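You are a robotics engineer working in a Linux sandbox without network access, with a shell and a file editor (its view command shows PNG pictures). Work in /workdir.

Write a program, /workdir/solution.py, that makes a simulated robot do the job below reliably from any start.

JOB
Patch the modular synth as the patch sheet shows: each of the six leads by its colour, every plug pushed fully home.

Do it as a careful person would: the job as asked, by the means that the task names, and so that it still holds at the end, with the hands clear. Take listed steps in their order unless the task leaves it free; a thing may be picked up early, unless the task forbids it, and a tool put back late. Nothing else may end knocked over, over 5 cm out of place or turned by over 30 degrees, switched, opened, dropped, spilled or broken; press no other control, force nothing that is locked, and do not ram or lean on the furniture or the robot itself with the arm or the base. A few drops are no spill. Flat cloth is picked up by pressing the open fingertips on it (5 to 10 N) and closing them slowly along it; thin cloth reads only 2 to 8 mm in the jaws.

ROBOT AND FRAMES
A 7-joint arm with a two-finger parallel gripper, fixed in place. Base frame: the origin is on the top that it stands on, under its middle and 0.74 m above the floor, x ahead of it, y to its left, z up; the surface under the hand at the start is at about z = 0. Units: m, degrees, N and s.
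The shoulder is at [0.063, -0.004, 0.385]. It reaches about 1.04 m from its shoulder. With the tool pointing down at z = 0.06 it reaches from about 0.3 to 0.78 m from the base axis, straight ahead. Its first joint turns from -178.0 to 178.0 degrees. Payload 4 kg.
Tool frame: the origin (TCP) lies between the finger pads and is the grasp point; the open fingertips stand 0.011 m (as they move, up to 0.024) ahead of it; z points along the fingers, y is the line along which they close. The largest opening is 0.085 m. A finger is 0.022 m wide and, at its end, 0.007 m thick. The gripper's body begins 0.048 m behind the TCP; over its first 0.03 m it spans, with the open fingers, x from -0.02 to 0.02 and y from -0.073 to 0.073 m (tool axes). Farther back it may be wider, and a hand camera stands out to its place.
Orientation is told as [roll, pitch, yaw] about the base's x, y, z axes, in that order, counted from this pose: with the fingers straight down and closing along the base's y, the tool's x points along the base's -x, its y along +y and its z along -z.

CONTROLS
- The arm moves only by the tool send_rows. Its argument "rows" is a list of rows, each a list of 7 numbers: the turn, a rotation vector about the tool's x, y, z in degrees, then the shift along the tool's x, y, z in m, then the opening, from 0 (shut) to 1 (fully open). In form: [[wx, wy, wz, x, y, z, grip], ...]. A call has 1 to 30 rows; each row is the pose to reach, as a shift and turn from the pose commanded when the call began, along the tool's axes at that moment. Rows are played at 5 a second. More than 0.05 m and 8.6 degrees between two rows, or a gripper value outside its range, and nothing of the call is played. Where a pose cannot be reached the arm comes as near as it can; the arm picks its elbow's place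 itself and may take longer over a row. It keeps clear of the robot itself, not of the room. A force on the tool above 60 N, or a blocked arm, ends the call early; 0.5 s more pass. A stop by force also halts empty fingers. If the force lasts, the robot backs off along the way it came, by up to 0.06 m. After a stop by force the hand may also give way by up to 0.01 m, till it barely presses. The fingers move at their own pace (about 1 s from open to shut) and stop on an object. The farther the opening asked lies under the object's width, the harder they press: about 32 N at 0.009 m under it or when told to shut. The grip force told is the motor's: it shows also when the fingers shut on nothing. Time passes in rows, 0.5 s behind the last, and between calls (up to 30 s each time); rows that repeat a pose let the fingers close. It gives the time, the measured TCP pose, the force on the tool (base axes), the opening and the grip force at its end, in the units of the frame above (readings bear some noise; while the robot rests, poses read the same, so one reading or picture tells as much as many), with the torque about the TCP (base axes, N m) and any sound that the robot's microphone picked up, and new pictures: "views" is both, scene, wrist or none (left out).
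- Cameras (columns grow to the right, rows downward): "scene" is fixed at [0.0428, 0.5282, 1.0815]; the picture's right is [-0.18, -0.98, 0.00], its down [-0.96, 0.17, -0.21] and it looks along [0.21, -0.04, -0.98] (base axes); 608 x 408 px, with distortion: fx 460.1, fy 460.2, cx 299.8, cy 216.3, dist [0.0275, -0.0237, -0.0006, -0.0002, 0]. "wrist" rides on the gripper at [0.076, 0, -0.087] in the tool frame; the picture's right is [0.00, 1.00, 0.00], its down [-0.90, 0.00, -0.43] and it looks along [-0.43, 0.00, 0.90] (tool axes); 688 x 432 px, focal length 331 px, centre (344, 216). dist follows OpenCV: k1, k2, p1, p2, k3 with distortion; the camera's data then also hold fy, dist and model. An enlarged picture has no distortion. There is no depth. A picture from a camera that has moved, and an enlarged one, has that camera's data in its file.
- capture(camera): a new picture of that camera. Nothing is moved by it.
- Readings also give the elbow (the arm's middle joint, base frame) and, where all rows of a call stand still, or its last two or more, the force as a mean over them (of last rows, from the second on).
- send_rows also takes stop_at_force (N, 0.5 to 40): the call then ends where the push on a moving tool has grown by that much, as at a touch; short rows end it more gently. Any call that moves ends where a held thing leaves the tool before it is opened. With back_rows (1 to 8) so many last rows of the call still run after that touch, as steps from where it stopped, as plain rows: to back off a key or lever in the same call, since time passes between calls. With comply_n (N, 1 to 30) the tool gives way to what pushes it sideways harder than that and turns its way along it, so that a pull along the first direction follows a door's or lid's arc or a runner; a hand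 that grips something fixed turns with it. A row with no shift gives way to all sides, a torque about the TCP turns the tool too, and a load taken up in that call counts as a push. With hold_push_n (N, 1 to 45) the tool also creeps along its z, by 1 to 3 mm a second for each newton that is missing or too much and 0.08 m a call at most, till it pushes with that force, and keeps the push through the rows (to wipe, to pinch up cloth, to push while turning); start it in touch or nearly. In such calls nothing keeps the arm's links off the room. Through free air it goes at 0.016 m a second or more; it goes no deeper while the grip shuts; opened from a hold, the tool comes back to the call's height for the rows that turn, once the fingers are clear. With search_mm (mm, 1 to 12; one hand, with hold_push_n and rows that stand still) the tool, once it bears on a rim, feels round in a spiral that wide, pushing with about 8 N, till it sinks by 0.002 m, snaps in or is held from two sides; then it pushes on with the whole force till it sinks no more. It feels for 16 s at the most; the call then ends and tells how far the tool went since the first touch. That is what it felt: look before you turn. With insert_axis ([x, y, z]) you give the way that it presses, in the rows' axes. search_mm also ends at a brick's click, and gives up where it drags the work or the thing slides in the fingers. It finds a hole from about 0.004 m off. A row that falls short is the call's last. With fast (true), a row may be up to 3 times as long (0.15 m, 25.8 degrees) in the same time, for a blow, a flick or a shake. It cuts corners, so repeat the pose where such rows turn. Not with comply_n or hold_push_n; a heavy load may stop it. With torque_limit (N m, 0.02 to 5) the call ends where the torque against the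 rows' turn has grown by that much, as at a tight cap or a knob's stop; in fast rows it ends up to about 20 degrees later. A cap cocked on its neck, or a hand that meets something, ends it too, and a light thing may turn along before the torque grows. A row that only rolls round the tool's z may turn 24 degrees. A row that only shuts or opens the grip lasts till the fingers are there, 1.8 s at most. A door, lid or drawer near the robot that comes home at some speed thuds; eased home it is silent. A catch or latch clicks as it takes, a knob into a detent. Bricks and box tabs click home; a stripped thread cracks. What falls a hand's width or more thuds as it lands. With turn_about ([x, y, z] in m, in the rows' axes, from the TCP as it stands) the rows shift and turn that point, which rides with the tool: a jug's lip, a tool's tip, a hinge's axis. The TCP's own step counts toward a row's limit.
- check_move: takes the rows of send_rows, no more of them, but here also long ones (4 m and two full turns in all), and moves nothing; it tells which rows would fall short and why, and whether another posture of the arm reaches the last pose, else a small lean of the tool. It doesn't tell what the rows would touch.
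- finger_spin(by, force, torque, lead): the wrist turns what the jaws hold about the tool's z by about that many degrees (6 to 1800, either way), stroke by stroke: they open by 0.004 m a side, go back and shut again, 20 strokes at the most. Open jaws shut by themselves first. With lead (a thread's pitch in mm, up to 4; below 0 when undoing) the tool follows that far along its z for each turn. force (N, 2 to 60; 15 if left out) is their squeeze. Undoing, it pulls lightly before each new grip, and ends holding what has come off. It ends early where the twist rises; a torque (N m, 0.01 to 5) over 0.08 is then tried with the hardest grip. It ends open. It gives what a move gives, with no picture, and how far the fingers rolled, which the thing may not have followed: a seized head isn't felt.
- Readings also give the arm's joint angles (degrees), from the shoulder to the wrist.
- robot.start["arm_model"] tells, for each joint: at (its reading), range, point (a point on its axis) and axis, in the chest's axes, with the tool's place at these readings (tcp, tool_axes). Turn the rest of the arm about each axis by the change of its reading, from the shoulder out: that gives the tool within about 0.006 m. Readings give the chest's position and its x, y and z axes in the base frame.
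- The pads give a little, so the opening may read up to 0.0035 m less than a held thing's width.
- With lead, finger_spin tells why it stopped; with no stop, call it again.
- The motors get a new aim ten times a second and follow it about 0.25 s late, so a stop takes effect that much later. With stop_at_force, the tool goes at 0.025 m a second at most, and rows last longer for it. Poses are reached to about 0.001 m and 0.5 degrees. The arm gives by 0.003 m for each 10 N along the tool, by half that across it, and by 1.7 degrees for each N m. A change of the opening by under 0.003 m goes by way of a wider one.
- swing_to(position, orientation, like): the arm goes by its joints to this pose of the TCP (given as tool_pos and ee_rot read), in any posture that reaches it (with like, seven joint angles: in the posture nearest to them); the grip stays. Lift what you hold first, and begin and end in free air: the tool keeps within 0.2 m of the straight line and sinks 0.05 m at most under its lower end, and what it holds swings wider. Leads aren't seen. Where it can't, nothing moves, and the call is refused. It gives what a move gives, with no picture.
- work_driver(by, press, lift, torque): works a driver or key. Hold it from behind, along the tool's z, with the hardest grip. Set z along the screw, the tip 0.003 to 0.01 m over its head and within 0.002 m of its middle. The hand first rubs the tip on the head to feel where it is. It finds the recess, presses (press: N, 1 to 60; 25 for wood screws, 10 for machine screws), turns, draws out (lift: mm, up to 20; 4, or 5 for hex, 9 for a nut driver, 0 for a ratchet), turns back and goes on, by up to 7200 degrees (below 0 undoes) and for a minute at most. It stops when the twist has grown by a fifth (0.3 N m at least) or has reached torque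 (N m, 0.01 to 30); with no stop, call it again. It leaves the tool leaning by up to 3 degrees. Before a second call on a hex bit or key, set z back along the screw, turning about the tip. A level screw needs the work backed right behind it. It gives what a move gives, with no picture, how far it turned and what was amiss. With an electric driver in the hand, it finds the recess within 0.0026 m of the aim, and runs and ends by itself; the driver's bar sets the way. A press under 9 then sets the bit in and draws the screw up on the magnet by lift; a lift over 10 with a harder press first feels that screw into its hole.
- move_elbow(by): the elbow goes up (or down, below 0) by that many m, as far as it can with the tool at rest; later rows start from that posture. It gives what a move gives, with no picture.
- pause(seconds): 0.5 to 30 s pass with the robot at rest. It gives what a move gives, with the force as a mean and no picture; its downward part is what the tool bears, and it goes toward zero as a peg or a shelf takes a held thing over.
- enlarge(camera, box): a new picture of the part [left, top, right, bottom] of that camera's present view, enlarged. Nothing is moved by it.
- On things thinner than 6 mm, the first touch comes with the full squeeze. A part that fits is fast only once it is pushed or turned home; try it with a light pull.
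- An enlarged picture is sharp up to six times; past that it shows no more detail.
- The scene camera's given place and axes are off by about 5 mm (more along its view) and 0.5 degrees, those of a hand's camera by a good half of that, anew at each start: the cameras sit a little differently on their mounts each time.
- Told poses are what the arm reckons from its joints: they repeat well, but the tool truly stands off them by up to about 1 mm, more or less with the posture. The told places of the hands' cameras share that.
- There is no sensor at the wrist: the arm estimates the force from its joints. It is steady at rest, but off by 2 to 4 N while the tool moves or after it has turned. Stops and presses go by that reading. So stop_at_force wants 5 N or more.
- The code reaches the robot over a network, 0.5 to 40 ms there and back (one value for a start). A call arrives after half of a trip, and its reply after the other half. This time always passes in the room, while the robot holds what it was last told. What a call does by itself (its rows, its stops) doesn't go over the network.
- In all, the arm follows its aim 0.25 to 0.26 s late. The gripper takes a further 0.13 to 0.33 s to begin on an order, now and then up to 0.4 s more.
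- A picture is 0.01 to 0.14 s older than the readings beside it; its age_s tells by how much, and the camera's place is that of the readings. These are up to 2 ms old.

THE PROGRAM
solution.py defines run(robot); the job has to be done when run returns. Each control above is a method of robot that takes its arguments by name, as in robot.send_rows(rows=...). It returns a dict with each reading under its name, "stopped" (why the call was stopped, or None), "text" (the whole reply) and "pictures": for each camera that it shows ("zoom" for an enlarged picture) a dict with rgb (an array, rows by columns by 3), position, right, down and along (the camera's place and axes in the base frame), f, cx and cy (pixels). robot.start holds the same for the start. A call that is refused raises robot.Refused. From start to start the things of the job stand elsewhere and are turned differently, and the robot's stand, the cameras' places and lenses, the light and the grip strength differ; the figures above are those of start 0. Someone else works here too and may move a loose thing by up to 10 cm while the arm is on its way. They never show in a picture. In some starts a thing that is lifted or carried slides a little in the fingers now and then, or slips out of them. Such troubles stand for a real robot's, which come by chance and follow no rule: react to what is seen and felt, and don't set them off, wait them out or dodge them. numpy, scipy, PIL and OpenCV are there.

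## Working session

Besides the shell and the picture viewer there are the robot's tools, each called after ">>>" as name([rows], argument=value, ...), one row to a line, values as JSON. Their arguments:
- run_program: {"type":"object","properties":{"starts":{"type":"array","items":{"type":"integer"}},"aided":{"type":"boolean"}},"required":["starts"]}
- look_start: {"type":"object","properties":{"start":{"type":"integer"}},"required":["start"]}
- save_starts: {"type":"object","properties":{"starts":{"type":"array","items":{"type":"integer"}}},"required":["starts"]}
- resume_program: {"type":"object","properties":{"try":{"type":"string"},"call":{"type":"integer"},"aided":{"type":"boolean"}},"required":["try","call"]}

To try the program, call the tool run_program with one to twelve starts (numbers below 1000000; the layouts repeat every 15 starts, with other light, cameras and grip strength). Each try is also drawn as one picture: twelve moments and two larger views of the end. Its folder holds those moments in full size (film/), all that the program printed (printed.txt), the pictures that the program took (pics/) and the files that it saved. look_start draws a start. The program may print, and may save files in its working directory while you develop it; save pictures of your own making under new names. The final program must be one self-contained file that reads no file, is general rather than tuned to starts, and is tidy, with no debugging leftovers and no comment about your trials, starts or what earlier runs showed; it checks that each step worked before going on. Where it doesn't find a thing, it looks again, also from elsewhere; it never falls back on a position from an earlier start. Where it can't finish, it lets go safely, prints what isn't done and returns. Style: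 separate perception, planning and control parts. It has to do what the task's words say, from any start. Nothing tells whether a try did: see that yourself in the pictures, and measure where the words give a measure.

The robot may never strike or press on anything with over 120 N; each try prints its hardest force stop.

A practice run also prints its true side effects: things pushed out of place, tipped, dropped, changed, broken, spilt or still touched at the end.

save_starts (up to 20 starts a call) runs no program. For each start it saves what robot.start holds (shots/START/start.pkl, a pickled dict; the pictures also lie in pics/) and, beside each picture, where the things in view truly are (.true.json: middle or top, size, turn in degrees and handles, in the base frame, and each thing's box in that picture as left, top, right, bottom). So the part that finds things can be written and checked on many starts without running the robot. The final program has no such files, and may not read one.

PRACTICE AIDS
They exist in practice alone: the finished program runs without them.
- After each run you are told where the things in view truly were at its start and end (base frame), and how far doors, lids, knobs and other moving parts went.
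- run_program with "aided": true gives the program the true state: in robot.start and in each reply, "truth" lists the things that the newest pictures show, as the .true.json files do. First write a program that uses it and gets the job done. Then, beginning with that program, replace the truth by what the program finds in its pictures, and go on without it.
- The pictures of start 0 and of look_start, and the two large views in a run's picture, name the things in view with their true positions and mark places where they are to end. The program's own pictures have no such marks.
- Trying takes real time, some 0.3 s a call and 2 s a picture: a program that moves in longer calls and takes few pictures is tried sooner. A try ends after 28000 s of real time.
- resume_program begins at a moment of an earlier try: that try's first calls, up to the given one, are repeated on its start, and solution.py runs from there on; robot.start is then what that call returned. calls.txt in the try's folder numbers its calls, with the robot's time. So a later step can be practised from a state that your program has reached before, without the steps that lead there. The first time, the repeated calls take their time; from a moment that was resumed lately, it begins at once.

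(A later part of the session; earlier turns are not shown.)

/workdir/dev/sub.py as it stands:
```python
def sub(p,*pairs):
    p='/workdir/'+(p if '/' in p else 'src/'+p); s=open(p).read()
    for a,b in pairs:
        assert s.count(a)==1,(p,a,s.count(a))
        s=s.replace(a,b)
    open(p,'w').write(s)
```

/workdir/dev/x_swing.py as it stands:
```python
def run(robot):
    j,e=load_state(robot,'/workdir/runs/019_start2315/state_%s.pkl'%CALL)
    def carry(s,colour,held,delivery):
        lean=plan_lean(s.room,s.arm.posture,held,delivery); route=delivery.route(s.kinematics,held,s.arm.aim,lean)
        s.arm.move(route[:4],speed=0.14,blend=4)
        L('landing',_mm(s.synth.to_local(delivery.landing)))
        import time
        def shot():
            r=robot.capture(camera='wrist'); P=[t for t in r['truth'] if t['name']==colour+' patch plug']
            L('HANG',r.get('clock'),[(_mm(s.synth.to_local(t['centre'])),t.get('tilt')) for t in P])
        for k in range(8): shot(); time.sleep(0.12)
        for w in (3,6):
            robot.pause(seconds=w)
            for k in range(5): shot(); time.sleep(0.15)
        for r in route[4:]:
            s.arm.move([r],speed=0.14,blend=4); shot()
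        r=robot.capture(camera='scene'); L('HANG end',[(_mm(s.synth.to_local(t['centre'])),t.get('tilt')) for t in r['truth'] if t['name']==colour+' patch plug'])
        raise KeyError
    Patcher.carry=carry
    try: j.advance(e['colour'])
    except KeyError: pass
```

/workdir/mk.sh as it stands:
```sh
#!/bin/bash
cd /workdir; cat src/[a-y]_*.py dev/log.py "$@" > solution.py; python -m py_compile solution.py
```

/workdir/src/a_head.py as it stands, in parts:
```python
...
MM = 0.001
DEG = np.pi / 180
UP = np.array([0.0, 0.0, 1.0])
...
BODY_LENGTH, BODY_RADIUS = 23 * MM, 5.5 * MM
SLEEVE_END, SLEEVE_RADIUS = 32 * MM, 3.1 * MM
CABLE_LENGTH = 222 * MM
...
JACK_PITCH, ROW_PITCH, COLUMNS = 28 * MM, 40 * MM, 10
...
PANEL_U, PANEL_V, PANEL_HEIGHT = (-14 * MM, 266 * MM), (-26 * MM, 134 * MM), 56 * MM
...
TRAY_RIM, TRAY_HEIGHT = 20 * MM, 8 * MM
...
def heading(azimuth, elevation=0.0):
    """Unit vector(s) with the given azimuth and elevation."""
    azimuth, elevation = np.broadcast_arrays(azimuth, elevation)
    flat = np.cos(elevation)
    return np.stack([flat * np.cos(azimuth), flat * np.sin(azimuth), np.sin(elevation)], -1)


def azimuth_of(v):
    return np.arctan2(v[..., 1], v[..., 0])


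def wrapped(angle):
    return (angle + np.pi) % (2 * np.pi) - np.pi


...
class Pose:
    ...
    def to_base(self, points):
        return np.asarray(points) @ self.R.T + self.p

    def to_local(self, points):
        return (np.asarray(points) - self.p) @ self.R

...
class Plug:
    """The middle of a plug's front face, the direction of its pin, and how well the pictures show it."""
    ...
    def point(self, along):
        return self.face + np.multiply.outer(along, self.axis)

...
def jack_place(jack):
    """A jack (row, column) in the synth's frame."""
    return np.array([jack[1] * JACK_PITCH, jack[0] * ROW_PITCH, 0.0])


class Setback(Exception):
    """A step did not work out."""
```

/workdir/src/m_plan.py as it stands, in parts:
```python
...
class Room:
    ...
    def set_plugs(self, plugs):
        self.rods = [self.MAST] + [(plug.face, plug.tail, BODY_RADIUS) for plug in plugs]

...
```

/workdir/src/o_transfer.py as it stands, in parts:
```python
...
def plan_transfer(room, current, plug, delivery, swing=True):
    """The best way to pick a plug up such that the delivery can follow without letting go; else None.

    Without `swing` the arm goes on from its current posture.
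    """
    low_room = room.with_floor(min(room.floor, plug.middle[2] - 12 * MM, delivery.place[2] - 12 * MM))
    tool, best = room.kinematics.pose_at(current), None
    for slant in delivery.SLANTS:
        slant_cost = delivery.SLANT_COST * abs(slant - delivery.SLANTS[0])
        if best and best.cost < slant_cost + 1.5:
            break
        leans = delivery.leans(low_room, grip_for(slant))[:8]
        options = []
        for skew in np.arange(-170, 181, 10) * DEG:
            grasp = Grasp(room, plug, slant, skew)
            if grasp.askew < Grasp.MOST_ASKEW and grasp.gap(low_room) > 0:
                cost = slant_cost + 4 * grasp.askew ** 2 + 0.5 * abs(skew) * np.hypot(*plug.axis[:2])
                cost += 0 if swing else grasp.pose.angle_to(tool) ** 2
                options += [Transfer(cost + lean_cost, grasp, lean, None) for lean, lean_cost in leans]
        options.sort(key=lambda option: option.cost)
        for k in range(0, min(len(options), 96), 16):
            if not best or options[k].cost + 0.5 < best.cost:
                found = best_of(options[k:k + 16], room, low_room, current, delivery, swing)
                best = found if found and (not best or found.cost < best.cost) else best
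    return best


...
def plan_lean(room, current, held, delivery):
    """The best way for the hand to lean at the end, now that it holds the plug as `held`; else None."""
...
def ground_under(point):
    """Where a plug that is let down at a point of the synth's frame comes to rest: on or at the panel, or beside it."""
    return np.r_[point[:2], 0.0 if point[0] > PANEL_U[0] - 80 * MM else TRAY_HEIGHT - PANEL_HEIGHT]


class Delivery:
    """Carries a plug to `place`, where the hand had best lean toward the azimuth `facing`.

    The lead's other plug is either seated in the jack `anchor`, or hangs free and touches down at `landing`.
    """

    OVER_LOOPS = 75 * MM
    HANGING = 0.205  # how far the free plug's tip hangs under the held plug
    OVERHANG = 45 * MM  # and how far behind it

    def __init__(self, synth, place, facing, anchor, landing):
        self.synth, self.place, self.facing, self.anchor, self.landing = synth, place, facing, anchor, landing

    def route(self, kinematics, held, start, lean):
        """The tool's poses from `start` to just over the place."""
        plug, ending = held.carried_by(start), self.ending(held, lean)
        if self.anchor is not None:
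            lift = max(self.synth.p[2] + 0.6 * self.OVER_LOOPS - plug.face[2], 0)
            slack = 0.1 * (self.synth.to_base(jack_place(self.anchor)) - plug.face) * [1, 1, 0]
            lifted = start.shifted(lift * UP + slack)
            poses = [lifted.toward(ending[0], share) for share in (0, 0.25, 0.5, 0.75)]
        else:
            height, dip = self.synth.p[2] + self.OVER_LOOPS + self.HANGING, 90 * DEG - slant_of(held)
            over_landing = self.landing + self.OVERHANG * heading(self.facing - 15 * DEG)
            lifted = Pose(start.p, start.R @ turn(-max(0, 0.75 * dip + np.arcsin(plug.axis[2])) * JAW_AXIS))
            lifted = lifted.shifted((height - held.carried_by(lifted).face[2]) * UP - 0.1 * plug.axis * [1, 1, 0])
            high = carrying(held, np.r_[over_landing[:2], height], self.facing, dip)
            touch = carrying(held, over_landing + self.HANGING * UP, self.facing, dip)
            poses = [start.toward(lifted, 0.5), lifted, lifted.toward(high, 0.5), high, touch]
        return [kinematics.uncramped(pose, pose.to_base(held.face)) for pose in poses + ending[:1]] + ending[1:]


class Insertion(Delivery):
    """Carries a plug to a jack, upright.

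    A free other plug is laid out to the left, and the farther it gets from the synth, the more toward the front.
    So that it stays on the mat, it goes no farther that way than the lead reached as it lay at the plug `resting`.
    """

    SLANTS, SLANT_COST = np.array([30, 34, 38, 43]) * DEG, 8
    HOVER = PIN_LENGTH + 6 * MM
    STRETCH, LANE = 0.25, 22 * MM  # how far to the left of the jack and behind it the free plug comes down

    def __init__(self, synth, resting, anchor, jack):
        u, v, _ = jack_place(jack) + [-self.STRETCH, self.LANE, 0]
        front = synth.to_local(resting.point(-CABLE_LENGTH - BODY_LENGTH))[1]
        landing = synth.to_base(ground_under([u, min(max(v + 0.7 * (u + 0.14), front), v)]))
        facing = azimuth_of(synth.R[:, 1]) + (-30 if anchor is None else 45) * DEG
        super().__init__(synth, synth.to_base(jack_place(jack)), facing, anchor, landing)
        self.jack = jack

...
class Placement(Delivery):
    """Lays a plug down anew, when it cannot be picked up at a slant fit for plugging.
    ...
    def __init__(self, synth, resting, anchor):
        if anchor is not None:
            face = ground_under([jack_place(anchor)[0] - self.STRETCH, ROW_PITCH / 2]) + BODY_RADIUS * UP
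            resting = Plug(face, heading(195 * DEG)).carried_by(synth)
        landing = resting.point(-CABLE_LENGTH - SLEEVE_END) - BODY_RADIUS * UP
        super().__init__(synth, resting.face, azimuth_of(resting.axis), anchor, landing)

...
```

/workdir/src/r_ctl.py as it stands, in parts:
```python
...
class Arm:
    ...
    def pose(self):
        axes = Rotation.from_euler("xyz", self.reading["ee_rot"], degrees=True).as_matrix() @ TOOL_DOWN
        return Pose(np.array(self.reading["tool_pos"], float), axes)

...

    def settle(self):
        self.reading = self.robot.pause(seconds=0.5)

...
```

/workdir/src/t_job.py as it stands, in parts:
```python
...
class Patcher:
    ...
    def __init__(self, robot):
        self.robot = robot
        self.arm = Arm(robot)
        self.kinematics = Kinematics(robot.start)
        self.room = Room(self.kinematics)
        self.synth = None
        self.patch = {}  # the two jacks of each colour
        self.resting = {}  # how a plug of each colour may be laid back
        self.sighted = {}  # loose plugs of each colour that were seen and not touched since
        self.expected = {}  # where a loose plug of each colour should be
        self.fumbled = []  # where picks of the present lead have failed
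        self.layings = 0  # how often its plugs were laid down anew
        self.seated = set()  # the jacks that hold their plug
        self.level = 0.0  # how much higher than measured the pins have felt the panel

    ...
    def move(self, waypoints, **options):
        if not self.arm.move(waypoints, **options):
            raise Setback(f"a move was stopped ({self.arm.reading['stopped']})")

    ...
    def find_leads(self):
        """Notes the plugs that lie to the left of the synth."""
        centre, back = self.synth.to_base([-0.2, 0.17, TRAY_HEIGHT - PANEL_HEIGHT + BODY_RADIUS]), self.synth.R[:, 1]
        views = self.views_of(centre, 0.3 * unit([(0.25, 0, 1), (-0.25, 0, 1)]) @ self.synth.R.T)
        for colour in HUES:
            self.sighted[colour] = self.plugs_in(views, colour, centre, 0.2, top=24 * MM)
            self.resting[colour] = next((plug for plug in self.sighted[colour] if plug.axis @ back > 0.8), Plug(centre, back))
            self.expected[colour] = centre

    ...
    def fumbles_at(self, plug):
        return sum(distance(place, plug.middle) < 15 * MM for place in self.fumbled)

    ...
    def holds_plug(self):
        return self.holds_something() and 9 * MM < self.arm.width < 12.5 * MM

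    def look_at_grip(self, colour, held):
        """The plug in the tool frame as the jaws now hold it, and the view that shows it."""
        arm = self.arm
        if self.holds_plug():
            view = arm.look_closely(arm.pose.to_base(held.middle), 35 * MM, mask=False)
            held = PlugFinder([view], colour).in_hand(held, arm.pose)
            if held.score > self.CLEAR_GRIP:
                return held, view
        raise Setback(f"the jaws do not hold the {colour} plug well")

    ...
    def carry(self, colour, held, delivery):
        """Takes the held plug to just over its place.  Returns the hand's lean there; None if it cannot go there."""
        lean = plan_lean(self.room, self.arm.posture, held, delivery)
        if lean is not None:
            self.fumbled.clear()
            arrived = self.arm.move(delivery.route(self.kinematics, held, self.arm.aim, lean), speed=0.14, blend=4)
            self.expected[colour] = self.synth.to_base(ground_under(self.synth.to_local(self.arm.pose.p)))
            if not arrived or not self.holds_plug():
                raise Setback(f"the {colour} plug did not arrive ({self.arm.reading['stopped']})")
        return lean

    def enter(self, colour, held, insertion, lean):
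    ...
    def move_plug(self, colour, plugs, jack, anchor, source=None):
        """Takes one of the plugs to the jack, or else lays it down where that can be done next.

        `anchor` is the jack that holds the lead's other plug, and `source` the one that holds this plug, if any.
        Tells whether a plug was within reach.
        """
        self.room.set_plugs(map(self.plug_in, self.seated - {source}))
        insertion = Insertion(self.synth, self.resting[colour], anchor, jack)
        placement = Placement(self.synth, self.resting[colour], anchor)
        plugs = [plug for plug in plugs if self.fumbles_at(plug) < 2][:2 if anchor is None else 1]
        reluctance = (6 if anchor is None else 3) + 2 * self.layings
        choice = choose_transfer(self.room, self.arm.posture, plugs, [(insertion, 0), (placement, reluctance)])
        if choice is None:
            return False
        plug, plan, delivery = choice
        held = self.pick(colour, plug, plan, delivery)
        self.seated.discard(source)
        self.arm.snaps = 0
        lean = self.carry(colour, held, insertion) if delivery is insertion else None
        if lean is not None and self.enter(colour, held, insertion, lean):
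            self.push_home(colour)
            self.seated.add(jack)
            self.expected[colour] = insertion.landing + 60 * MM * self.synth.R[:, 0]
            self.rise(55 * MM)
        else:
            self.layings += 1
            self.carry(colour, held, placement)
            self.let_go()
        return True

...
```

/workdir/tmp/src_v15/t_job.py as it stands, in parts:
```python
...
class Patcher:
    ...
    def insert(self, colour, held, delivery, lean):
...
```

>>> resume_program(try="019_start2315", call=94, aided=true)

```text
start 2315: the program ran to its end; ended at 234 s after 64 calls; force stops 0; side effects: rack orange cable b is still touched; rack orange cable is still touched; picture: runs/020_start2315/film.png
truly, at the start (base frame, m): yellow patch lead middle [0.322, 0.367, 0.012]; yellow patch plug middle [0.189, 0.373, 0.014], turned -92.0 degrees; yellow patch plug middle [0.454, 0.361, 0.014], turned -93.0 degrees; green patch lead middle [0.323, 0.407, 0.012]; green patch plug middle [0.191, 0.413, 0.014], turned -92.0 degrees; green patch plug middle [0.456, 0.401, 0.014], turned -93.0 degrees; red patch lead middle [0.325, 0.447, 0.012]; red patch plug middle [0.192, 0.453, 0.014], turned -92.0 degrees; red patch plug middle [0.458, 0.441, 0.014], turned -93.0 degrees; blue patch lead middle [0.327, 0.487, 0.012]; blue patch plug middle [0.194, 0.493, 0.014], turned -92.0 degrees; blue patch plug middle [0.46, 0.481, 0.014], turned -93.0 degrees; orange patch lead middle [0.329, 0.527, 0.012]; orange patch plug middle [0.196, 0.533, 0.014], turned -92.0 degrees; orange patch plug middle [0.461, 0.521, 0.014], turned -93.0 degrees; purple patch lead middle [0.33, 0.567, 0.012]
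truly, at the end (base frame, m): yellow patch lead middle [0.322, 0.367, 0.012]; yellow patch plug middle [0.189, 0.373, 0.014], turned -92.0 degrees; yellow patch plug middle [0.454, 0.361, 0.014], turned -93.0 degrees; green patch lead middle [0.323, 0.407, 0.012]; green patch plug middle [0.191, 0.413, 0.014], turned -92.0 degrees; green patch plug middle [0.456, 0.401, 0.014], turned -93.0 degrees; red patch lead middle [0.325, 0.447, 0.012]; red patch plug middle [0.192, 0.453, 0.014], turned -92.0 degrees; red patch plug middle [0.458, 0.441, 0.014], turned -93.0 degrees; blue patch lead middle [0.327, 0.487, 0.012]; blue patch plug middle [0.194, 0.493, 0.014], turned -92.0 degrees; blue patch plug middle [0.46, 0.481, 0.014], turned -93.0 degrees; orange patch lead middle [0.372, 0.096, 0.08]; orange patch plug middle [0.374, 0.218, 0.061], turned -168.0 degrees; orange patch plug middle [0.337, 0.04, 0.084], turned 85.0 degrees; purple patch lead middle [0.33, 0.567, 0.012]
```

```bash
cd /workdir && grep -E 'HANG|landing' $(ls -dt runs/*/ | head -1)log.txt; echo "CALL='024'" > tmp/c.py; ./mk.sh dev/x_swing.py tmp/c.py
```

```text
landing (-26.0 62.0 0.0)
HANG None [('(36.9 109.8 114.7)', 4), ('(4.6 90.8 287.7)', 31)]
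HANG None [('(34.0 110.5 114.7)', 3), ('(4.6 90.8 287.7)', 31)]
HANG None [('(30.8 110.2 113.7)', 2), ('(4.6 90.8 287.7)', 31)]
HANG None [('(27.9 110.9 112.7)', 2), ('(4.6 90.8 287.7)', 31)]
HANG None [('(26.0 111.4 112.7)', 1), ('(4.6 90.8 287.7)', 31)]
HANG None [('(24.0 111.8 111.7)', 1), ('(4.6 90.8 287.7)', 31)]
HANG None [('(22.8 111.1 111.7)', 1), ('(4.6 90.8 287.7)', 31)]
HANG None [('(21.8 111.3 111.7)', 2), ('(4.6 90.8 287.7)', 31)]
HANG None [('(15.3 109.8 109.7)', 3), ('(4.6 90.8 287.7)', 31)]
HANG None [('(15.3 109.8 109.7)', 3), ('(4.6 90.8 287.7)', 31)]
HANG None [('(15.3 109.8 109.7)', 3), ('(4.6 90.8 287.7)', 31)]
HANG None [('(15.3 109.8 109.7)', 3), ('(4.6 90.8 287.7)', 31)]
HANG None [('(15.3 109.8 109.7)', 3), ('(4.6 90.8 287.7)', 30)]
HANG None [('(15.3 109.8 109.7)', 3), ('(4.6 90.8 287.7)', 30)]
HANG None [('(15.3 109.8 109.7)', 3), ('(4.6 90.8 287.7)', 30)]
HANG None [('(15.3 109.8 109.7)', 3), ('(4.6 90.8 287.7)', 30)]
HANG None [('(15.3 109.8 109.7)', 3), ('(4.6 90.8 287.7)', 30)]
HANG None [('(15.3 109.8 109.7)', 3), ('(4.6 90.8 287.7)', 30)]
HANG None [('(13.8 112.2 34.7)', 3), ('(3.6 91.0 212.7)', 30)]
HANG None [('(36.1 115.1 4.7)', 92), ('(174.8 63.3 37.7)', 3)]
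HANG None [('(50.1 117.9 4.7)', 90), ('(220.0 62.7 27.7)', 3)]
HANG None [('(60.6 118.5 4.7)', 90), ('(225.0 40.9 27.7)', 3)]
HANG end [('(60.6 118.5 4.7)', 90), ('(225.0 40.9 27.7)', 3)]
```

>>> resume_program(try="019_start2315", call=24, aided=true)

```text
start 2315: the program ran to its end; ended at 92 s after 43 calls; force stops 0; side effects: rack orange cable b is still touched; picture: runs/021_start2315/film.png
truly, at the start (base frame, m): yellow patch lead middle [0.322, 0.367, 0.012]; yellow patch plug middle [0.189, 0.373, 0.014], turned -92.0 degrees; yellow patch plug middle [0.454, 0.361, 0.014], turned -93.0 degrees; green patch lead middle [0.323, 0.407, 0.012]; green patch plug middle [0.191, 0.413, 0.014], turned -92.0 degrees; green patch plug middle [0.456, 0.401, 0.014], turned -93.0 degrees; red patch lead middle [0.325, 0.447, 0.012]; red patch plug middle [0.192, 0.453, 0.014], turned -92.0 degrees; red patch plug middle [0.458, 0.441, 0.014], turned -93.0 degrees; blue patch lead middle [0.327, 0.487, 0.012]; blue patch plug middle [0.194, 0.493, 0.014], turned -92.0 degrees; blue patch plug middle [0.46, 0.481, 0.014], turned -93.0 degrees; orange patch lead middle [0.329, 0.527, 0.012]; orange patch plug middle [0.196, 0.533, 0.014], turned -92.0 degrees; orange patch plug middle [0.461, 0.521, 0.014], turned -93.0 degrees; purple patch lead middle [0.33, 0.567, 0.012]
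truly, at the end (base frame, m): yellow patch lead middle [0.322, 0.367, 0.012]; yellow patch plug middle [0.189, 0.373, 0.014], turned -92.0 degrees; yellow patch plug middle [0.454, 0.361, 0.014], turned -93.0 degrees; green patch lead middle [0.323, 0.407, 0.012]; green patch plug middle [0.191, 0.413, 0.014], turned -92.0 degrees; green patch plug middle [0.456, 0.401, 0.014], turned -93.0 degrees; red patch lead middle [0.325, 0.447, 0.012]; red patch plug middle [0.192, 0.453, 0.014], turned -92.0 degrees; red patch plug middle [0.458, 0.441, 0.014], turned -93.0 degrees; blue patch lead middle [0.327, 0.487, 0.012]; blue patch plug middle [0.194, 0.493, 0.014], turned -92.0 degrees; blue patch plug middle [0.46, 0.481, 0.014], turned -93.0 degrees; orange patch lead middle [0.302, 0.127, 0.088]; orange patch plug middle [0.284, 0.253, 0.061], turned -175.0 degrees; orange patch plug middle [0.337, 0.041, 0.084], turned -94.0 degrees; purple patch lead middle [0.33, 0.567, 0.012]
```

```bash
cd /workdir && grep -E 'HANG|landing' $(ls -dt runs/*/ | head -1)log.txt
```

```text
landing (-26.0 62.0 0.0)
HANG None [('(-26.5 60.2 97.7)', 4), ('(3.6 91.0 287.7)', 35)]
HANG None [('(-27.2 57.3 97.7)', 3), ('(3.6 91.0 287.7)', 35)]
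HANG None [('(-26.6 55.1 97.7)', 3), ('(3.6 91.0 287.7)', 35)]
HANG None [('(-26.9 54.1 97.7)', 2), ('(3.6 91.0 287.7)', 35)]
HANG None [('(-27.3 52.2 97.7)', 2), ('(3.6 91.0 287.7)', 35)]
HANG None [('(-26.6 51.0 97.7)', 1), ('(3.6 91.0 287.7)', 35)]
HANG None [('(-26.8 50.0 97.7)', 1), ('(3.6 91.0 287.7)', 35)]
HANG None [('(-26.8 50.0 97.7)', 1), ('(3.6 91.0 287.7)', 35)]
HANG None [('(-27.3 48.1 96.7)', 1), ('(3.6 91.0 287.7)', 35)]
HANG None [('(-27.3 48.1 96.7)', 1), ('(3.6 91.0 287.7)', 35)]
HANG None [('(-27.3 48.1 96.7)', 1), ('(3.6 91.0 287.7)', 35)]
HANG None [('(-27.3 48.1 96.7)', 1), ('(3.6 91.0 287.7)', 35)]
HANG None [('(-27.3 48.1 96.7)', 1), ('(3.6 91.0 287.7)', 35)]
HANG None [('(-27.3 48.1 96.7)', 1), ('(3.6 91.0 287.7)', 35)]
HANG None [('(-27.3 48.1 96.7)', 1), ('(3.6 91.0 287.7)', 35)]
HANG None [('(-27.3 48.1 96.7)', 1), ('(3.6 91.0 287.7)', 35)]
HANG None [('(-27.3 48.1 96.7)', 1), ('(3.6 91.0 287.7)', 35)]
HANG None [('(-27.3 48.1 96.7)', 1), ('(3.6 91.0 287.7)', 35)]
HANG None [('(-28.7 42.2 22.7)', 2), ('(2.6 91.3 212.7)', 35)]
HANG None [('(-45.8 30.9 -12.3)', 70), ('(173.9 63.5 37.7)', 4)]
HANG None [('(1.4 39.1 4.7)', 90), ('(219.0 63.0 27.7)', 4)]
HANG None [('(5.5 39.2 4.7)', 90), ('(224.0 41.2 27.7)', 4)]
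HANG end [('(5.5 39.2 4.7)', 90), ('(224.0 41.2 27.7)', 4)]
```

```bash
cd /workdir && grep SAVED runs/019_start208/log.txt | tr '\n' ' '; cat > dev/lay.py <<'E'
"""where the free plug lay after the first insertion of each lead"""
import sys,re
R={}
for r in sys.argv[1:]:
    Ls=open(f'/workdir/runs/{r}/log.txt').read().split('\n'); done=set(); want=None
    for l in Ls:
        m=re.match(r'\s*push_home (\w+) ->',l)
        if m and m[1] not in done: done.add(m[1]); want=m[1]
        m=re.match(r'\s*plugs_in (\w+) -> \[Plug\[c\((\S+) (\S+) (\S+)\) az(\d+)',l)
        if m and m[1]==want: R.setdefault(want,[]).append(f'{float(m[2]):.0f},{float(m[3]):.0f}{"*" if float(m[4])<-20 else ""}/{m[5]}'); want=None
for c in R: print(c,' '.join(R[c]))
E
python dev/lay.py $(cd runs; ls -d 018* 019*); sed -i 's/for k in range(8): shot(); time.sleep(0.12)/for k in range(4): shot(); time.sleep(0.3)/; s/for w in (3,6):/for w in (2,):/; s/for k in range(5): shot()/for k in range(1): shot()/' dev/x_swing.py; N=$(grep SAVED runs/019_start208/log.txt | grep -B1 'SAVED 340' | head -1 | cut -d' ' -f2); echo "CALL='$N'" > tmp/c.py; cat tmp/c.py; sed -i 's/019_start2315/019_start208/' dev/x_swing.py; ./mk.sh dev/x_swing.py tmp/c.py
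```

```text
SAVED 023 call 23 SAVED 045 call 45 SAVED 074 call 74 SAVED 097 call 97 SAVED 120 call 120 SAVED 147 call 147 SAVED 170 call 170 SAVED 199 call 199 SAVED 222 call 222 SAVED 252 call 252 SAVED 275 call 275 SAVED 305 call 305 SAVED 340 call 340 SAVED 359 call 359 SAVED 378 call 378 SAVED 424 call 424 SAVED 443 call 443 SAVED 462 call 462 SAVED 510 call 510 orange 14,18/164 20,41/158 12,14/165 28,57/147 17,18/167 19,48/151 19,19/157 40,65/134 15,19/169 36,-10/153 46,26/140 17,18/165 -26,129/94 43,26/142 13,28/170 13,30/167
purple 42,14/168 48,25/162 64,51/140 63,28/146 77,-51*/209 96,32/116 59,14/152 45,10/165 86,30/119 67,6/139 63,28/144 45,-15/194 44,8/183 47,-15/190 87,18/123 60,27/148
blue 0,33/151 20,54/135 12,53/140 -4,17/159 -3,38/152 8,52/142 18,45/139 -3,24/156 -1,38/153 -5,41/154 3,33/150 -4,22/162 -3,40/153 -5,17/159 -1,29/165 -4,24/157
red -44,31*/177 -45,7/184 -46,10/182 -44,-8/188 -44,8*/183 -43,-11/190 -44,65/172 -43,8*/185 -42,-3/187 -46,24*/179 -44,23/179 -44,19*/179 -44,0*/186 -45,-7*/186 -43,5*/183 -43,-1*/195
green -80,14*/172 -84,20*/172 -86,30*/165 -84,10*/177 -86,39*/166 -79,35*/165 -79,28*/164 -82,9*/180 -86,34*/167 -81,28*/166 -79,13*/172 -75,40*/154 -85,38*/167 -87,32*/168 -83,33*/166 -84,23*/170
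yellow -149,-88*/180 -168,-81*/185 -171,-70*/183 -163,-93*/187 -167,-89*/186 -166,-81*/184 -157,-55*/167 -162,-86*/181 -167,-86*/183 -155,-56*/167 -150,-66*/171 -176,-2*/153 -180,-28*/169 -142,-40*/154 -175,-51*/174 -173,-76*/183
CALL='305'
```

>>> resume_program(try="019_start208", call=305, aided=true)

```text
start 208: the program ran to its end; ended at 607 s after 42 calls; force stops 0; side effects: rack yellow cable b is still touched; picture: runs/022_start208/film.png
truly, at the start (base frame, m): yellow patch lead middle [0.306, 0.433, 0.012]; yellow patch plug middle [0.173, 0.437, 0.014], turned -92.0 degrees; yellow patch plug middle [0.439, 0.429, 0.014], turned -92.0 degrees; green patch lead middle [0.307, 0.473, 0.012]; green patch plug middle [0.175, 0.477, 0.014], turned -92.0 degrees; green patch plug middle [0.44, 0.469, 0.014], turned -92.0 degrees; red patch lead middle [0.309, 0.514, 0.012]; red patch plug middle [0.176, 0.517, 0.014], turned -92.0 degrees; red patch plug middle [0.442, 0.509, 0.014], turned -92.0 degrees; blue patch lead middle [0.31, 0.553, 0.012]; blue patch plug middle [0.177, 0.557, 0.014], turned -92.0 degrees; blue patch plug middle [0.443, 0.549, 0.014], turned -92.0 degrees; orange patch lead middle [0.311, 0.593, 0.012]; orange patch plug middle [0.178, 0.597, 0.014], turned -92.0 degrees; orange patch plug middle [0.444, 0.589, 0.014], turned -92.0 degrees; purple patch lead middle [0.312, 0.633, 0.012]
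truly, at the end (base frame, m): yellow patch lead middle [0.163, 0.332, 0.069]; yellow patch plug middle [0.122, 0.432, 0.008], turned -135.0 degrees; yellow patch plug middle [0.22, 0.295, 0.085], turned -52.0 degrees; green patch lead middle [0.234, 0.233, 0.13]; green patch plug middle [0.224, 0.269, 0.064], turned 156.0 degrees; green patch plug middle [0.28, 0.194, 0.064], turned -97.0 degrees; red patch lead middle [0.24, 0.176, 0.126]; red patch plug middle [0.235, 0.214, 0.064], turned 140.0 degrees; red patch plug middle [0.291, 0.139, 0.064], turned -54.0 degrees; blue patch lead middle [0.243, 0.157, 0.093]; blue patch plug middle [0.24, 0.186, 0.064], turned 161.0 degrees; blue patch plug middle [0.297, 0.112, 0.064], turned -52.0 degrees; orange patch lead middle [0.257, 0.082, 0.128]; orange patch plug middle [0.257, 0.104, 0.064], turned -177.0 degrees; orange patch plug middle [0.302, 0.085, 0.064], turned -93.0 degrees; purple patch lead middle [0.259, 0.105, 0.127]
```

```bash
cd /workdir && grep -E 'HANG|landing|plan_lean' $(ls -dt runs/*/ | head -1)log.txt
```

```text
   plan_lean -> 105.0000 0.0s
landing (-250.0 -55.0 -48.0)
HANG None [('(-216.7 -51.8 100.2)', 12), ('(-221.0 -28.4 288.2)', 32)]
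HANG None [('(-223.0 -57.6 99.2)', 9), ('(-221.0 -28.4 288.2)', 32)]
HANG None [('(-227.9 -61.7 98.2)', 7), ('(-220.8 -27.5 288.2)', 32)]
HANG None [('(-231.7 -65.0 98.2)', 6), ('(-220.8 -27.5 288.2)', 32)]
HANG None [('(-243.5 -72.8 98.2)', 2), ('(-220.8 -27.5 288.2)', 32)]
HANG None [('(-247.1 -75.1 -24.8)', 1), ('(-219.8 -27.7 165.2)', 32)]
HANG None [('(-186.4 -68.3 -47.8)', 73), ('(-50.0 22.8 39.2)', 1)]
HANG None [('(-155.0 -64.6 -47.8)', 73), ('(-4.1 22.5 29.2)', 1)]
HANG None [('(-153.5 -67.0 -47.8)', 73), ('(0.6 1.0 29.2)', 1)]
HANG end [('(-153.5 -67.0 -47.8)', 73), ('(0.6 1.0 29.2)', 1)]
```

```bash
cd /workdir && python - <<'E'
import sys; sys.path.insert(0,'dev')
from sub import sub
sub('src/t_job.py',
("""        centre, back = self.synth.to_base([-0.2, 0.17, TRAY_HEIGHT - PANEL_HEIGHT + BODY_RADIUS]), self.synth.R[:, 1]
""","""        centre = self.synth.to_base([-0.2, 0.17, TRAY_HEIGHT - PANEL_HEIGHT + BODY_RADIUS])
"""),
("""            self.resting[colour] = next((plug for plug in self.sighted[colour] if plug.axis @ back > 0.8), Plug(centre, back))
""",""),
("""        self.resting = {}  # how a plug of each colour may be laid back
""","""        self.resting = {}  # how the rear plug of each lead lay before it was first picked up
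"""),
("""        self.room.set_plugs(map(self.plug_in, self.seated - {source}))
        insertion = Insertion(self.synth, self.resting[colour], anchor, jack)
        placement = Placement(self.synth, self.resting[colour], anchor)
        plugs = [plug for plug in plugs if self.fumbles_at(plug) < 2][:2 if anchor is None else 1]
""","""        plugs = [plug for plug in plugs if self.fumbles_at(plug) < 2][:2 if anchor is None else 1]
        if not plugs:
            return False
        self.room.set_plugs(map(self.plug_in, self.seated - {source}))
        resting = self.resting.get(colour) or rear_end(self.synth, plugs[0])
        insertion, placement = Insertion(self.synth, resting, anchor, jack), Placement(self.synth, resting, anchor)
"""),
("""        self.seated.discard(source)
""","""        self.resting[colour] = resting
        self.seated.discard(source)
"""),
("""            arrived = self.arm.move(delivery.route(self.kinematics, held, self.arm.aim, lean), speed=0.14, blend=4)
            self.expected[colour] = self.synth.to_base(ground_under(self.synth.to_local(self.arm.pose.p)))
            if not arrived or not self.holds_plug():
                raise Setback(f"the {colour} plug did not arrive ({self.arm.reading['stopped']})")
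        return lean
""","""            route = delivery.route(self.kinematics, held, arm.aim, lean)
            for leg, speed in (route[:Delivery.OUTWARD], 0.14), (route[Delivery.OUTWARD:], 0.08):
                arrived = arm.move(leg, speed=speed, blend=4)
                self.expected[colour] = self.synth.to_base(ground_under(self.synth.to_local(arm.pose.p)))
                arm.settle(1.5)
                if not arrived or not self.holds_plug():
                    raise Setback(f"the {colour} plug " + ("was held up" if self.holds_plug() else "slipped") + " on its way")
        return lean
"""),
("""        lean = plan_lean(self.room, self.arm.posture, held, delivery)
""","""        arm = self.arm
        lean = plan_lean(self.room, arm.posture, held, delivery)
"""))
sub('src/r_ctl.py',("""    def settle(self):
        self.reading = self.robot.pause(seconds=0.5)""","""    def settle(self, seconds=0.5):
        self.reading = self.robot.pause(seconds=seconds)"""))
sub('src/o_transfer.py',
("""                cost += 0 if swing else""","""                cost += (plug.axis[2] ** 2 * wrapped(azimuth_of(plug.axis) + skew - delivery.facing)) ** 2
                cost += 0 if swing else"""),
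("""    OVERHANG = 45 * MM  # and how far behind it
""","""    OVERHANG = 58 * MM  # and how far behind it
    OUTWARD = 4  # after so many poses of a route the lead is let come to rest
"""),
("heading(self.facing - 15 * DEG)","heading(self.facing)"),
("""    STRETCH, LANE = 0.25, 22 * MM  # how far to the left of the jack and behind it the free plug comes down
""","""    STRETCH = 0.25  # how far to the left of the jack the free plug comes down
    LANE = 22 * MM
"""),
("""        u, v, _ = jack_place(jack) + [-self.STRETCH, self.LANE, 0]
        front = synth.to_local(resting.point(-CABLE_LENGTH - BODY_LENGTH))[1]
        landing = synth.to_base(ground_under([u, min(max(v + 0.7 * (u + 0.14), front), v)]))
""","""        u = jack_place(jack)[0] - self.STRETCH
        front = synth.to_local(other_end(resting).middle)[1]
        landing = synth.to_base(ground_under([u, min(max(u + 0.18, front), ROW_PITCH)]))
"""),
("""        landing = resting.point(-CABLE_LENGTH - SLEEVE_END) - BODY_RADIUS * UP
""","""        landing = other_end(resting).tail - BODY_RADIUS * UP
"""),
("""class Delivery:
""","""def other_end(plug):
    \"\"\"The other plug of a lead that lies straight.\"\"\"
    return Plug(plug.point(-CABLE_LENGTH - 2 * SLEEVE_END), -plug.axis)


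def rear_end(synth, plug):
    \"\"\"The rear plug of a lead that lies straight and level, given one of its plugs.\"\"\"
    level = Plug(plug.face, heading(azimuth_of(plug.axis)))
    return level if level.axis @ synth.R[:, 1] > 0 else other_end(level)


class Delivery:
"""))
E
./mk.sh dev/full.py
```

```text
(no output)
```

>>> run_program(starts=[208,213,2315,3426,6762,7870], aided=true)

```text
start 208: the program ran to its end; ended at 728 s after 400 calls; force stops 0; side effects: none; picture: runs/023_start208/film.png
truly, at the start (base frame, m): yellow patch lead middle [0.306, 0.433, 0.012]; yellow patch plug middle [0.173, 0.437, 0.014], turned -92.0 degrees; yellow patch plug middle [0.439, 0.429, 0.014], turned -92.0 degrees; green patch lead middle [0.307, 0.473, 0.012]; green patch plug middle [0.175, 0.477, 0.014], turned -92.0 degrees; green patch plug middle [0.44, 0.469, 0.014], turned -92.0 degrees; red patch lead middle [0.309, 0.514, 0.012]; red patch plug middle [0.176, 0.517, 0.014], turned -92.0 degrees; red patch plug middle [0.442, 0.509, 0.014], turned -92.0 degrees; blue patch lead middle [0.31, 0.553, 0.012]; blue patch plug middle [0.177, 0.557, 0.014], turned -92.0 degrees; blue patch plug middle [0.443, 0.549, 0.014], turned -92.0 degrees; orange patch lead middle [0.311, 0.593, 0.012]; orange patch plug middle [0.178, 0.597, 0.014], turned -92.0 degrees; orange patch plug middle [0.444, 0.589, 0.014], turned -92.0 degrees; purple patch lead middle [0.312, 0.633, 0.012]
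truly, at the end (base frame, m): yellow patch lead middle [0.217, 0.265, 0.12]; yellow patch plug middle [0.268, 0.249, 0.064], turned -154.0 degrees; yellow patch plug middle [0.218, 0.296, 0.064], turned -51.0 degrees; green patch lead middle [0.227, 0.229, 0.126]; green patch plug middle [0.223, 0.268, 0.064], turned 156.0 degrees; green patch plug middle [0.28, 0.194, 0.064], turned -96.0 degrees; red patch lead middle [0.239, 0.175, 0.125]; red patch plug middle [0.235, 0.214, 0.064], turned 157.0 degrees; red patch plug middle [0.291, 0.139, 0.064], turned -51.0 degrees; blue patch lead middle [0.243, 0.157, 0.095]; blue patch plug middle [0.241, 0.186, 0.065], turned 160.0 degrees; blue patch plug middle [0.297, 0.112, 0.064], turned -53.0 degrees; orange patch lead middle [0.256, 0.089, 0.128]; orange patch plug middle [0.257, 0.104, 0.064], turned 161.0 degrees; orange patch plug middle [0.302, 0.085, 0.064], turned -95.0 degrees; purple patch lead middle [0.258, 0.106, 0.126]
All six leads are patched.

start 213: the program ran to its end; ended at 913 s after 524 calls; force stops 0; side effects: none; picture: runs/023_start213/film.png
truly, at the start (base frame, m): yellow patch lead middle [0.52, 0.107, 0.012]; yellow patch plug middle [0.447, 0.218, 0.014], turned -146.0 degrees; yellow patch plug middle [0.594, -0.003, 0.014], turned -146.0 degrees; green patch lead middle [0.553, 0.129, 0.012]; green patch plug middle [0.48, 0.24, 0.014], turned -146.0 degrees; green patch plug middle [0.627, 0.019, 0.014], turned -146.0 degrees; red patch lead middle [0.587, 0.152, 0.012]; red patch plug middle [0.513, 0.262, 0.014], turned -146.0 degrees; red patch plug middle [0.66, 0.041, 0.014], turned -146.0 degrees; blue patch lead middle [0.62, 0.174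, 0.012]; blue patch plug middle [0.546, 0.285, 0.014], turned -146.0 degrees; blue patch plug middle [0.694, 0.063, 0.014], turned -146.0 degrees; orange patch lead middle [0.653, 0.196, 0.012]; orange patch plug middle [0.58, 0.307, 0.014], turned -146.0 degrees; orange patch plug middle [0.727, 0.085, 0.014], turned -146.0 degrees; purple patch lead middle [0.687, 0.218, 0.012]
truly, at the end (base frame, m): yellow patch lead middle [0.359, 0.055, 0.099]; yellow patch plug middle [0.355, -0.007, 0.064], turned 164.0 degrees; yellow patch plug middle [0.351, 0.061, 0.064], turned -98.0 degrees; green patch lead middle [0.316, 0.006, 0.128]; green patch plug middle [0.336, 0.038, 0.064], turned 120.0 degrees; green patch plug middle [0.325, -0.055, 0.064], turned -142.0 degrees; red patch lead middle [0.282, -0.04, 0.124]; red patch plug middle [0.306, -0.009, 0.064], turned 105.0 degrees; red patch plug middle [0.295, -0.102, 0.064], turned -97.0 degrees; blue patch lead middle [0.266, -0.058, 0.121]; blue patch plug middle [0.28, -0.126, 0.064], turned 84.0 degrees; blue patch plug middle [0.291, -0.033, 0.064], turned -86.0 degrees; orange patch lead middle [0.23, -0.112, 0.124]; orange patch plug middle [0.246, -0.104, 0.064], turned 128.0 degrees; orange patch plug middle [0.264, -0.149, 0.064], turned -140.0 degrees; purple patch lead middle [0.241, -0.104, 0.121]
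Trying again: the yellow plug slipped on its way.
All six leads are patched.

start 2315: the program ran to its end; ended at 901 s after 510 calls; force stops 0; side effects: none; picture: runs/023_start2315/film.png
truly, at the start (base frame, m): yellow patch lead middle [0.322, 0.367, 0.012]; yellow patch plug middle [0.189, 0.373, 0.014], turned -92.0 degrees; yellow patch plug middle [0.454, 0.361, 0.014], turned -93.0 degrees; green patch lead middle [0.323, 0.407, 0.012]; green patch plug middle [0.191, 0.413, 0.014], turned -92.0 degrees; green patch plug middle [0.456, 0.401, 0.014], turned -93.0 degrees; red patch lead middle [0.325, 0.447, 0.012]; red patch plug middle [0.192, 0.453, 0.014], turned -92.0 degrees; red patch plug middle [0.458, 0.441, 0.014], turned -93.0 degrees; blue patch lead middle [0.327, 0.487, 0.012]; blue patch plug middle [0.194, 0.493, 0.014], turned -92.0 degrees; blue patch plug middle [0.46, 0.481, 0.014], turned -93.0 degrees; orange patch lead middle [0.329, 0.527, 0.012]; orange patch plug middle [0.196, 0.533, 0.014], turned -92.0 degrees; orange patch plug middle [0.461, 0.521, 0.014], turned -93.0 degrees; purple patch lead middle [0.33, 0.567, 0.012]
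truly, at the end (base frame, m): yellow patch lead middle [0.243, 0.221, 0.115]; yellow patch plug middle [0.298, 0.204, 0.064], turned -133.0 degrees; yellow patch plug middle [0.246, 0.249, 0.064], turned -34.0 degrees; green patch lead middle [0.257, 0.181, 0.126]; green patch plug middle [0.311, 0.149, 0.064], turned -94.0 degrees; red patch lead middle [0.271, 0.129, 0.125]; red patch plug middle [0.265, 0.167, 0.064], turned 156.0 degrees; red patch plug middle [0.324, 0.095, 0.064], turned -54.0 degrees; blue patch lead middle [0.275, 0.111, 0.094]; blue patch plug middle [0.272, 0.14, 0.064], turned 162.0 degrees; blue patch plug middle [0.33, 0.068, 0.064], turned -52.0 degrees; orange patch lead middle [0.29, 0.045, 0.128]; orange patch plug middle [0.291, 0.059, 0.064], turned 164.0 degrees; orange patch plug middle [0.337, 0.04, 0.064], turned -93.0 degrees; purple patch lead middle [0.293, 0.06, 0.127]; purple patch plug middle [0.278, 0.113, 0.064], turned 163.0 degrees
Trying again: the jaws missed the yellow plug.
Trying again: the jaws missed the yellow plug.
Trying again: the jaws missed the yellow plug.
All six leads are patched.

start 3426: the program ran to its end; ended at 706 s after 389 calls; force stops 0; side effects: none; picture: runs/023_start3426/film.png
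truly, at the start (base frame, m): yellow patch lead middle [0.342, 0.382, 0.012]; yellow patch plug middle [0.209, 0.381, 0.014], turned -90.0 degrees; yellow patch plug middle [0.475, 0.382, 0.014], turned -90.0 degrees; green patch lead middle [0.342, 0.421, 0.012]; green patch plug middle [0.209, 0.421, 0.014], turned -90.0 degrees; green patch plug middle [0.475, 0.422, 0.014], turned -90.0 degrees; red patch lead middle [0.342, 0.462, 0.012]; red patch plug middle [0.209, 0.461, 0.014], turned -90.0 degrees; red patch plug middle [0.475, 0.462, 0.014], turned -90.0 degrees; blue patch lead middle [0.341, 0.502, 0.012]; blue patch plug middle [0.209, 0.501, 0.014], turned -90.0 degrees; blue patch plug middle [0.474, 0.502, 0.014], turned -90.0 degrees; orange patch lead middle [0.341, 0.542, 0.012]; orange patch plug middle [0.208, 0.541, 0.014], turned -90.0 degrees; orange patch plug middle [0.474, 0.542, 0.014], turned -90.0 degrees; purple patch lead middle [0.341, 0.582, 0.012]
truly, at the end (base frame, m): yellow patch lead middle [0.251, 0.247, 0.122]; yellow patch plug middle [0.294, 0.228, 0.064], turned -171.0 degrees; yellow patch plug middle [0.258, 0.286, 0.064], turned -66.0 degrees; green patch lead middle [0.251, 0.222, 0.124]; green patch plug middle [0.256, 0.258, 0.064], turned 150.0 degrees; green patch plug middle [0.291, 0.172, 0.064], turned -113.0 degrees; red patch lead middle [0.246, 0.164, 0.125]; red patch plug middle [0.252, 0.202, 0.064], turned 140.0 degrees; red patch plug middle [0.287, 0.116, 0.064], turned -68.0 degrees; blue patch lead middle [0.247, 0.146, 0.091]; blue patch plug middle [0.251, 0.174, 0.064], turned 142.0 degrees; blue patch plug middle [0.285, 0.088, 0.064], turned -69.0 degrees; orange patch lead middle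 [0.239, 0.077, 0.127]; orange patch plug middle [0.245, 0.091, 0.064], turned 143.0 degrees; orange patch plug middle [0.283, 0.06, 0.064], turned -109.0 degrees; purple patch lead middle [0.246, 0.091, 0.126]
All six leads are patched.

start 6762: the program ran to its end; ended at 717 s after 397 calls; force stops 0; side effects: none; picture: runs/023_start6762/film.png
truly, at the start (base frame, m): yellow patch lead middle [0.313, 0.394, 0.012]; yellow patch plug middle [0.181, 0.38, 0.014], turned -84.0 degrees; yellow patch plug middle [0.446, 0.408, 0.014], turned -84.0 degrees; green patch lead middle [0.309, 0.434, 0.012]; green patch plug middle [0.177, 0.42, 0.014], turned -84.0 degrees; green patch plug middle [0.441, 0.448, 0.014], turned -84.0 degrees; red patch lead middle [0.305, 0.474, 0.012]; red patch plug middle [0.173, 0.46, 0.014], turned -84.0 degrees; red patch plug middle [0.437, 0.488, 0.014], turned -84.0 degrees; blue patch lead middle [0.3, 0.514, 0.012]; blue patch plug middle [0.168, 0.499, 0.014], turned -84.0 degrees; blue patch plug middle [0.433, 0.528, 0.014], turned -84.0 degrees; orange patch lead middle [0.296, 0.553, 0.012]; orange patch plug middle [0.164, 0.539, 0.014], turned -84.0 degrees; orange patch plug middle [0.428, 0.568, 0.014], turned -84.0 degrees; purple patch lead middle [0.292, 0.593, 0.012]
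truly, at the end (base frame, m): yellow patch lead middle [0.25, 0.236, 0.123]; yellow patch plug middle [0.292, 0.217, 0.064], turned -168.0 degrees; yellow patch plug middle [0.256, 0.274, 0.064], turned -66.0 degrees; green patch lead middle [0.248, 0.204, 0.126]; green patch plug middle [0.254, 0.246, 0.064], turned 161.0 degrees; green patch plug middle [0.29, 0.16, 0.064], turned -96.0 degrees; red patch lead middle [0.245, 0.152, 0.125]; red patch plug middle [0.251, 0.19, 0.064], turned 141.0 degrees; red patch plug middle [0.286, 0.104, 0.064], turned -67.0 degrees; blue patch lead middle [0.245, 0.134, 0.094]; blue patch plug middle [0.25, 0.163, 0.064], turned 146.0 degrees; blue patch plug middle [0.285, 0.076, 0.064], turned -66.0 degrees; orange patch lead middle [0.239, 0.064, 0.127]; orange patch plug middle [0.245, 0.079, 0.064], turned 147.0 degrees; orange patch plug middle [0.284, 0.048, 0.064], turned -109.0 degrees; purple patch lead middle [0.246, 0.079, 0.126]
All six leads are patched.

start 7870: the program ran to its end; ended at 834 s after 460 calls; force stops 0; side effects: none; picture: runs/023_start7870/film.png
truly, at the start (base frame, m): yellow patch lead middle [0.314, 0.344, 0.012]; yellow patch plug middle [0.181, 0.337, 0.014], turned -87.0 degrees; yellow patch plug middle [0.447, 0.35, 0.014], turned -87.0 degrees; green patch lead middle [0.312, 0.384, 0.012]; green patch plug middle [0.179, 0.377, 0.014], turned -87.0 degrees; green patch plug middle [0.445, 0.39, 0.014], turned -87.0 degrees; red patch lead middle [0.31, 0.424, 0.012]; red patch plug middle [0.177, 0.417, 0.014], turned -87.0 degrees; red patch plug middle [0.443, 0.43, 0.014], turned -87.0 degrees; blue patch lead middle [0.308, 0.464, 0.012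]; blue patch plug middle [0.175, 0.457, 0.014], turned -87.0 degrees; blue patch plug middle [0.441, 0.47, 0.014], turned -87.0 degrees; orange patch lead middle [0.306, 0.504, 0.012]; orange patch plug middle [0.173, 0.497, 0.014], turned -87.0 degrees; orange patch plug middle [0.439, 0.51, 0.014], turned -87.0 degrees; purple patch lead middle [0.304, 0.544, 0.012]
truly, at the end (base frame, m): yellow patch lead middle [0.27, 0.195, 0.123]; yellow patch plug middle [0.313, 0.176, 0.064], turned -173.0 degrees; yellow patch plug middle [0.275, 0.234, 0.064], turned -67.0 degrees; green patch lead middle [0.268, 0.163, 0.126]; green patch plug middle [0.274, 0.206, 0.064], turned 143.0 degrees; green patch plug middle [0.31, 0.12, 0.064], turned -96.0 degrees; red patch lead middle [0.266, 0.111, 0.125]; red patch plug middle [0.271, 0.15, 0.064], turned 146.0 degrees; red patch plug middle [0.308, 0.064, 0.064], turned -67.0 degrees; blue patch lead middle [0.265, 0.093, 0.099]; blue patch plug middle [0.27, 0.122, 0.064], turned 145.0 degrees; blue patch plug middle [0.307, 0.036, 0.064], turned -68.0 degrees; orange patch lead middle [0.257, 0.01, 0.12]; orange patch plug middle [0.266, 0.038, 0.064], turned 168.0 degrees; orange patch plug middle [0.305, 0.008, 0.064], turned -72.0 degrees; purple patch lead middle [0.267, 0.038, 0.126]
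Trying again: the jaws do not hold the yellow plug well.
All six leads are patched.
```

```bash
cd /workdir && python dev/lay.py $(cd runs; ls -d 023*); python dev/brief.py $(cd runs; ls -d 023*) | cut -c1-200
```

```text
orange 17,38/161 16,26/168 15,29/165 14,40/165 14,39/158 15,64/159
purple 42,26/169 79,-43*/191 43,24/169 45,22/170 43,14/170 46,23/170
blue -4,28/155 -3,34/146 -2,40/148 -4,51/148 -5,29/156 -3,23/159
red -45,16*/179 -44,16*/180 -44,14*/181 -45,14*/181 -45,15*/180 -43,15*/180
green -82,30*/165 -81,25*/165 -86,32*/167 -86,26*/169 -81,35*/163 -84,26*/171
yellow -176,-28*/166 -177,-23*/161 -156,-64*/175 -174,-58*/171 -172,-66*/176 -173,-66*/176
=== 023_start208

#163 T3.3/30/30 T1.0/80/0 blue (-3 27 5) az155 dip1 s0.57  T2.2/30/30 h32,3,.45 h32,2,.45 P
#313 T1.8/30/0 yellow (-85 243 -40) az76 dip0 s0.59  T1.5/30/0 h30,-0,.39 h30,0,.41 P h30,-0,.38 P
#351 T3.0/38/0 T0.6/80/0 yellow (-175 -28 -41) az168 dip2 s0.67  T1.8/30/0 h32,0,.34 h34,0,.35 P
picks 12 inspect min score 0.26 max z 0.5
=== 023_start213

#115 Tnone Tnone T1.0/30/90 purple (251 41 9) az236 dip87 s0.29  T0.9/30/150 !heard: pop h30,0,.29 h30,0,.33 P
#230 T4.1/30/40 T0.9/90/0 blue (-3 33 5) az147 dip-2 s0.47  T1.7/80/0 h78,0,.25
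#425 T4.0/38/10 T0.3/80/0 yellow (-177 -23 -39) az162 dip2 s0.49  T0.1/80/0 h78,-0,.28
#452 T1.6/30/10 yellow (-190 20 -39) az160 dip8 s0.51  T1.2/30/10 h36,-0,.31 !heard: thud stopped in row !#472  in row 12: the held thing left the tool; the commanded pose is now the measured one SETB
#475 T4.4/38/40 yellow (-163 0 -40) az155 dip-0 s0.39  T3.8/43/30 h43,4,.30 h43,4,.38 P
picks 16 inspect min score 0.22 max z 0.0
=== 023_start2315

#107 T1.7/30/20 purple (43 24 7) az170 dip11 s0.47  T0.9/30/10 h38,-0,.46 h37,-0,.40 P h37,-0,.38 P h37,-0,.39 P
#176 T3.8/34/30 T1.7/80/10 blue (-2 40 5) az150 dip-2 s0.47  T2.3/30/30 h29,4,.36 h27,3,.34 P
#357 T4.0/43/10 T1.3/80/0 yellow (-156 -63 -48) az177 dip1 s0.43  T3.2/43/10 SETBACK: the jaws missed the yellow plug
#377 T4.1/43/30 T0.4/80/0 yellow (-150 -66 -49) az178 dip-1 s0.40  T0.1/80/0 SETBACK: the jaws missed the yellow plug
#395 Tnone T1.8/90/10 yellow (-150 -66 -49) az178 dip1 s0.44  T0.3/80/0 SETBACK: the jaws missed the yellow plug
#413 T1.5/30/-170 yellow (0 -0 8) az269 dip88 s0.39  T1.4/30/180 !heard: pop h31,0,.31 h30,0,.33 P
picks 16 inspect min score 0.23 max z 1.5
=== 023_start3426

#49 T2.4/30/10 orange (14 39 4) az165 dip-1 s0.53  T1.7/30/20 h25,2,.20 h29,1,.36 P
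#165 T3.1/30/30 T0.6/80/0 blue (-3 50 5) az149 dip2 s0.52  T2.9/30/30 h33,0,.31 h34,0,.32 P
picks 12 inspect min score 0.25 max z 0.0
=== 023_start6762

#50 T2.7/30/20 orange (15 40 4) az159 dip1 s0.45  T2.2/30/30 h31,9,.25 h35,8,.28 P
#167 T3.3/30/30 T0.6/80/0 blue (-3 30 4) az155 dip1 s0.52  T2.3/30/30 h32,5,.42 h32,4,.30 P
#225 T1.5/30/-10 red (-43 16 -19) az180 dip37 s0.48  T0.7/30/0 h32,-2,.36 h33,-2,.34 P h33,-2,.29 P
picks 12 inspect min score 0.23 max z 2.0
=== 023_start7870

#49 Tnone Tnone T1.0/30/110 orange (225 39 8) az203 dip88 s0.35  T0.9/30/180 !heard: pop h30,-0,.30 h30,-0,.33 P
#154 T2.4/30/20 purple (44 23 5) az167 dip2 s0.50  T1.4/30/20 h34,2,.22 h29,0,.31 P
#213 T3.2/30/30 T1.2/80/0 blue (-4 22 5) az160 dip0 s0.53  T2.2/30/30 h32,2,.42 h31,1,.32 P
#391 T3.6/34/40 T0.6/80/0 yellow (-173 -66 -40) az179 dip8 s0.56  T1.5/30/10 SETBACK: the jaws do not hold the yellow plug well
#412 T3.0/34/0 T0.3/80/0 yellow (-169 -68 -40) az181 dip3 s0.57  T2.1/30/0 h33,-0,.30 h35,-0,.33 P
picks 14 inspect min score 0.27 max z 0.5
```

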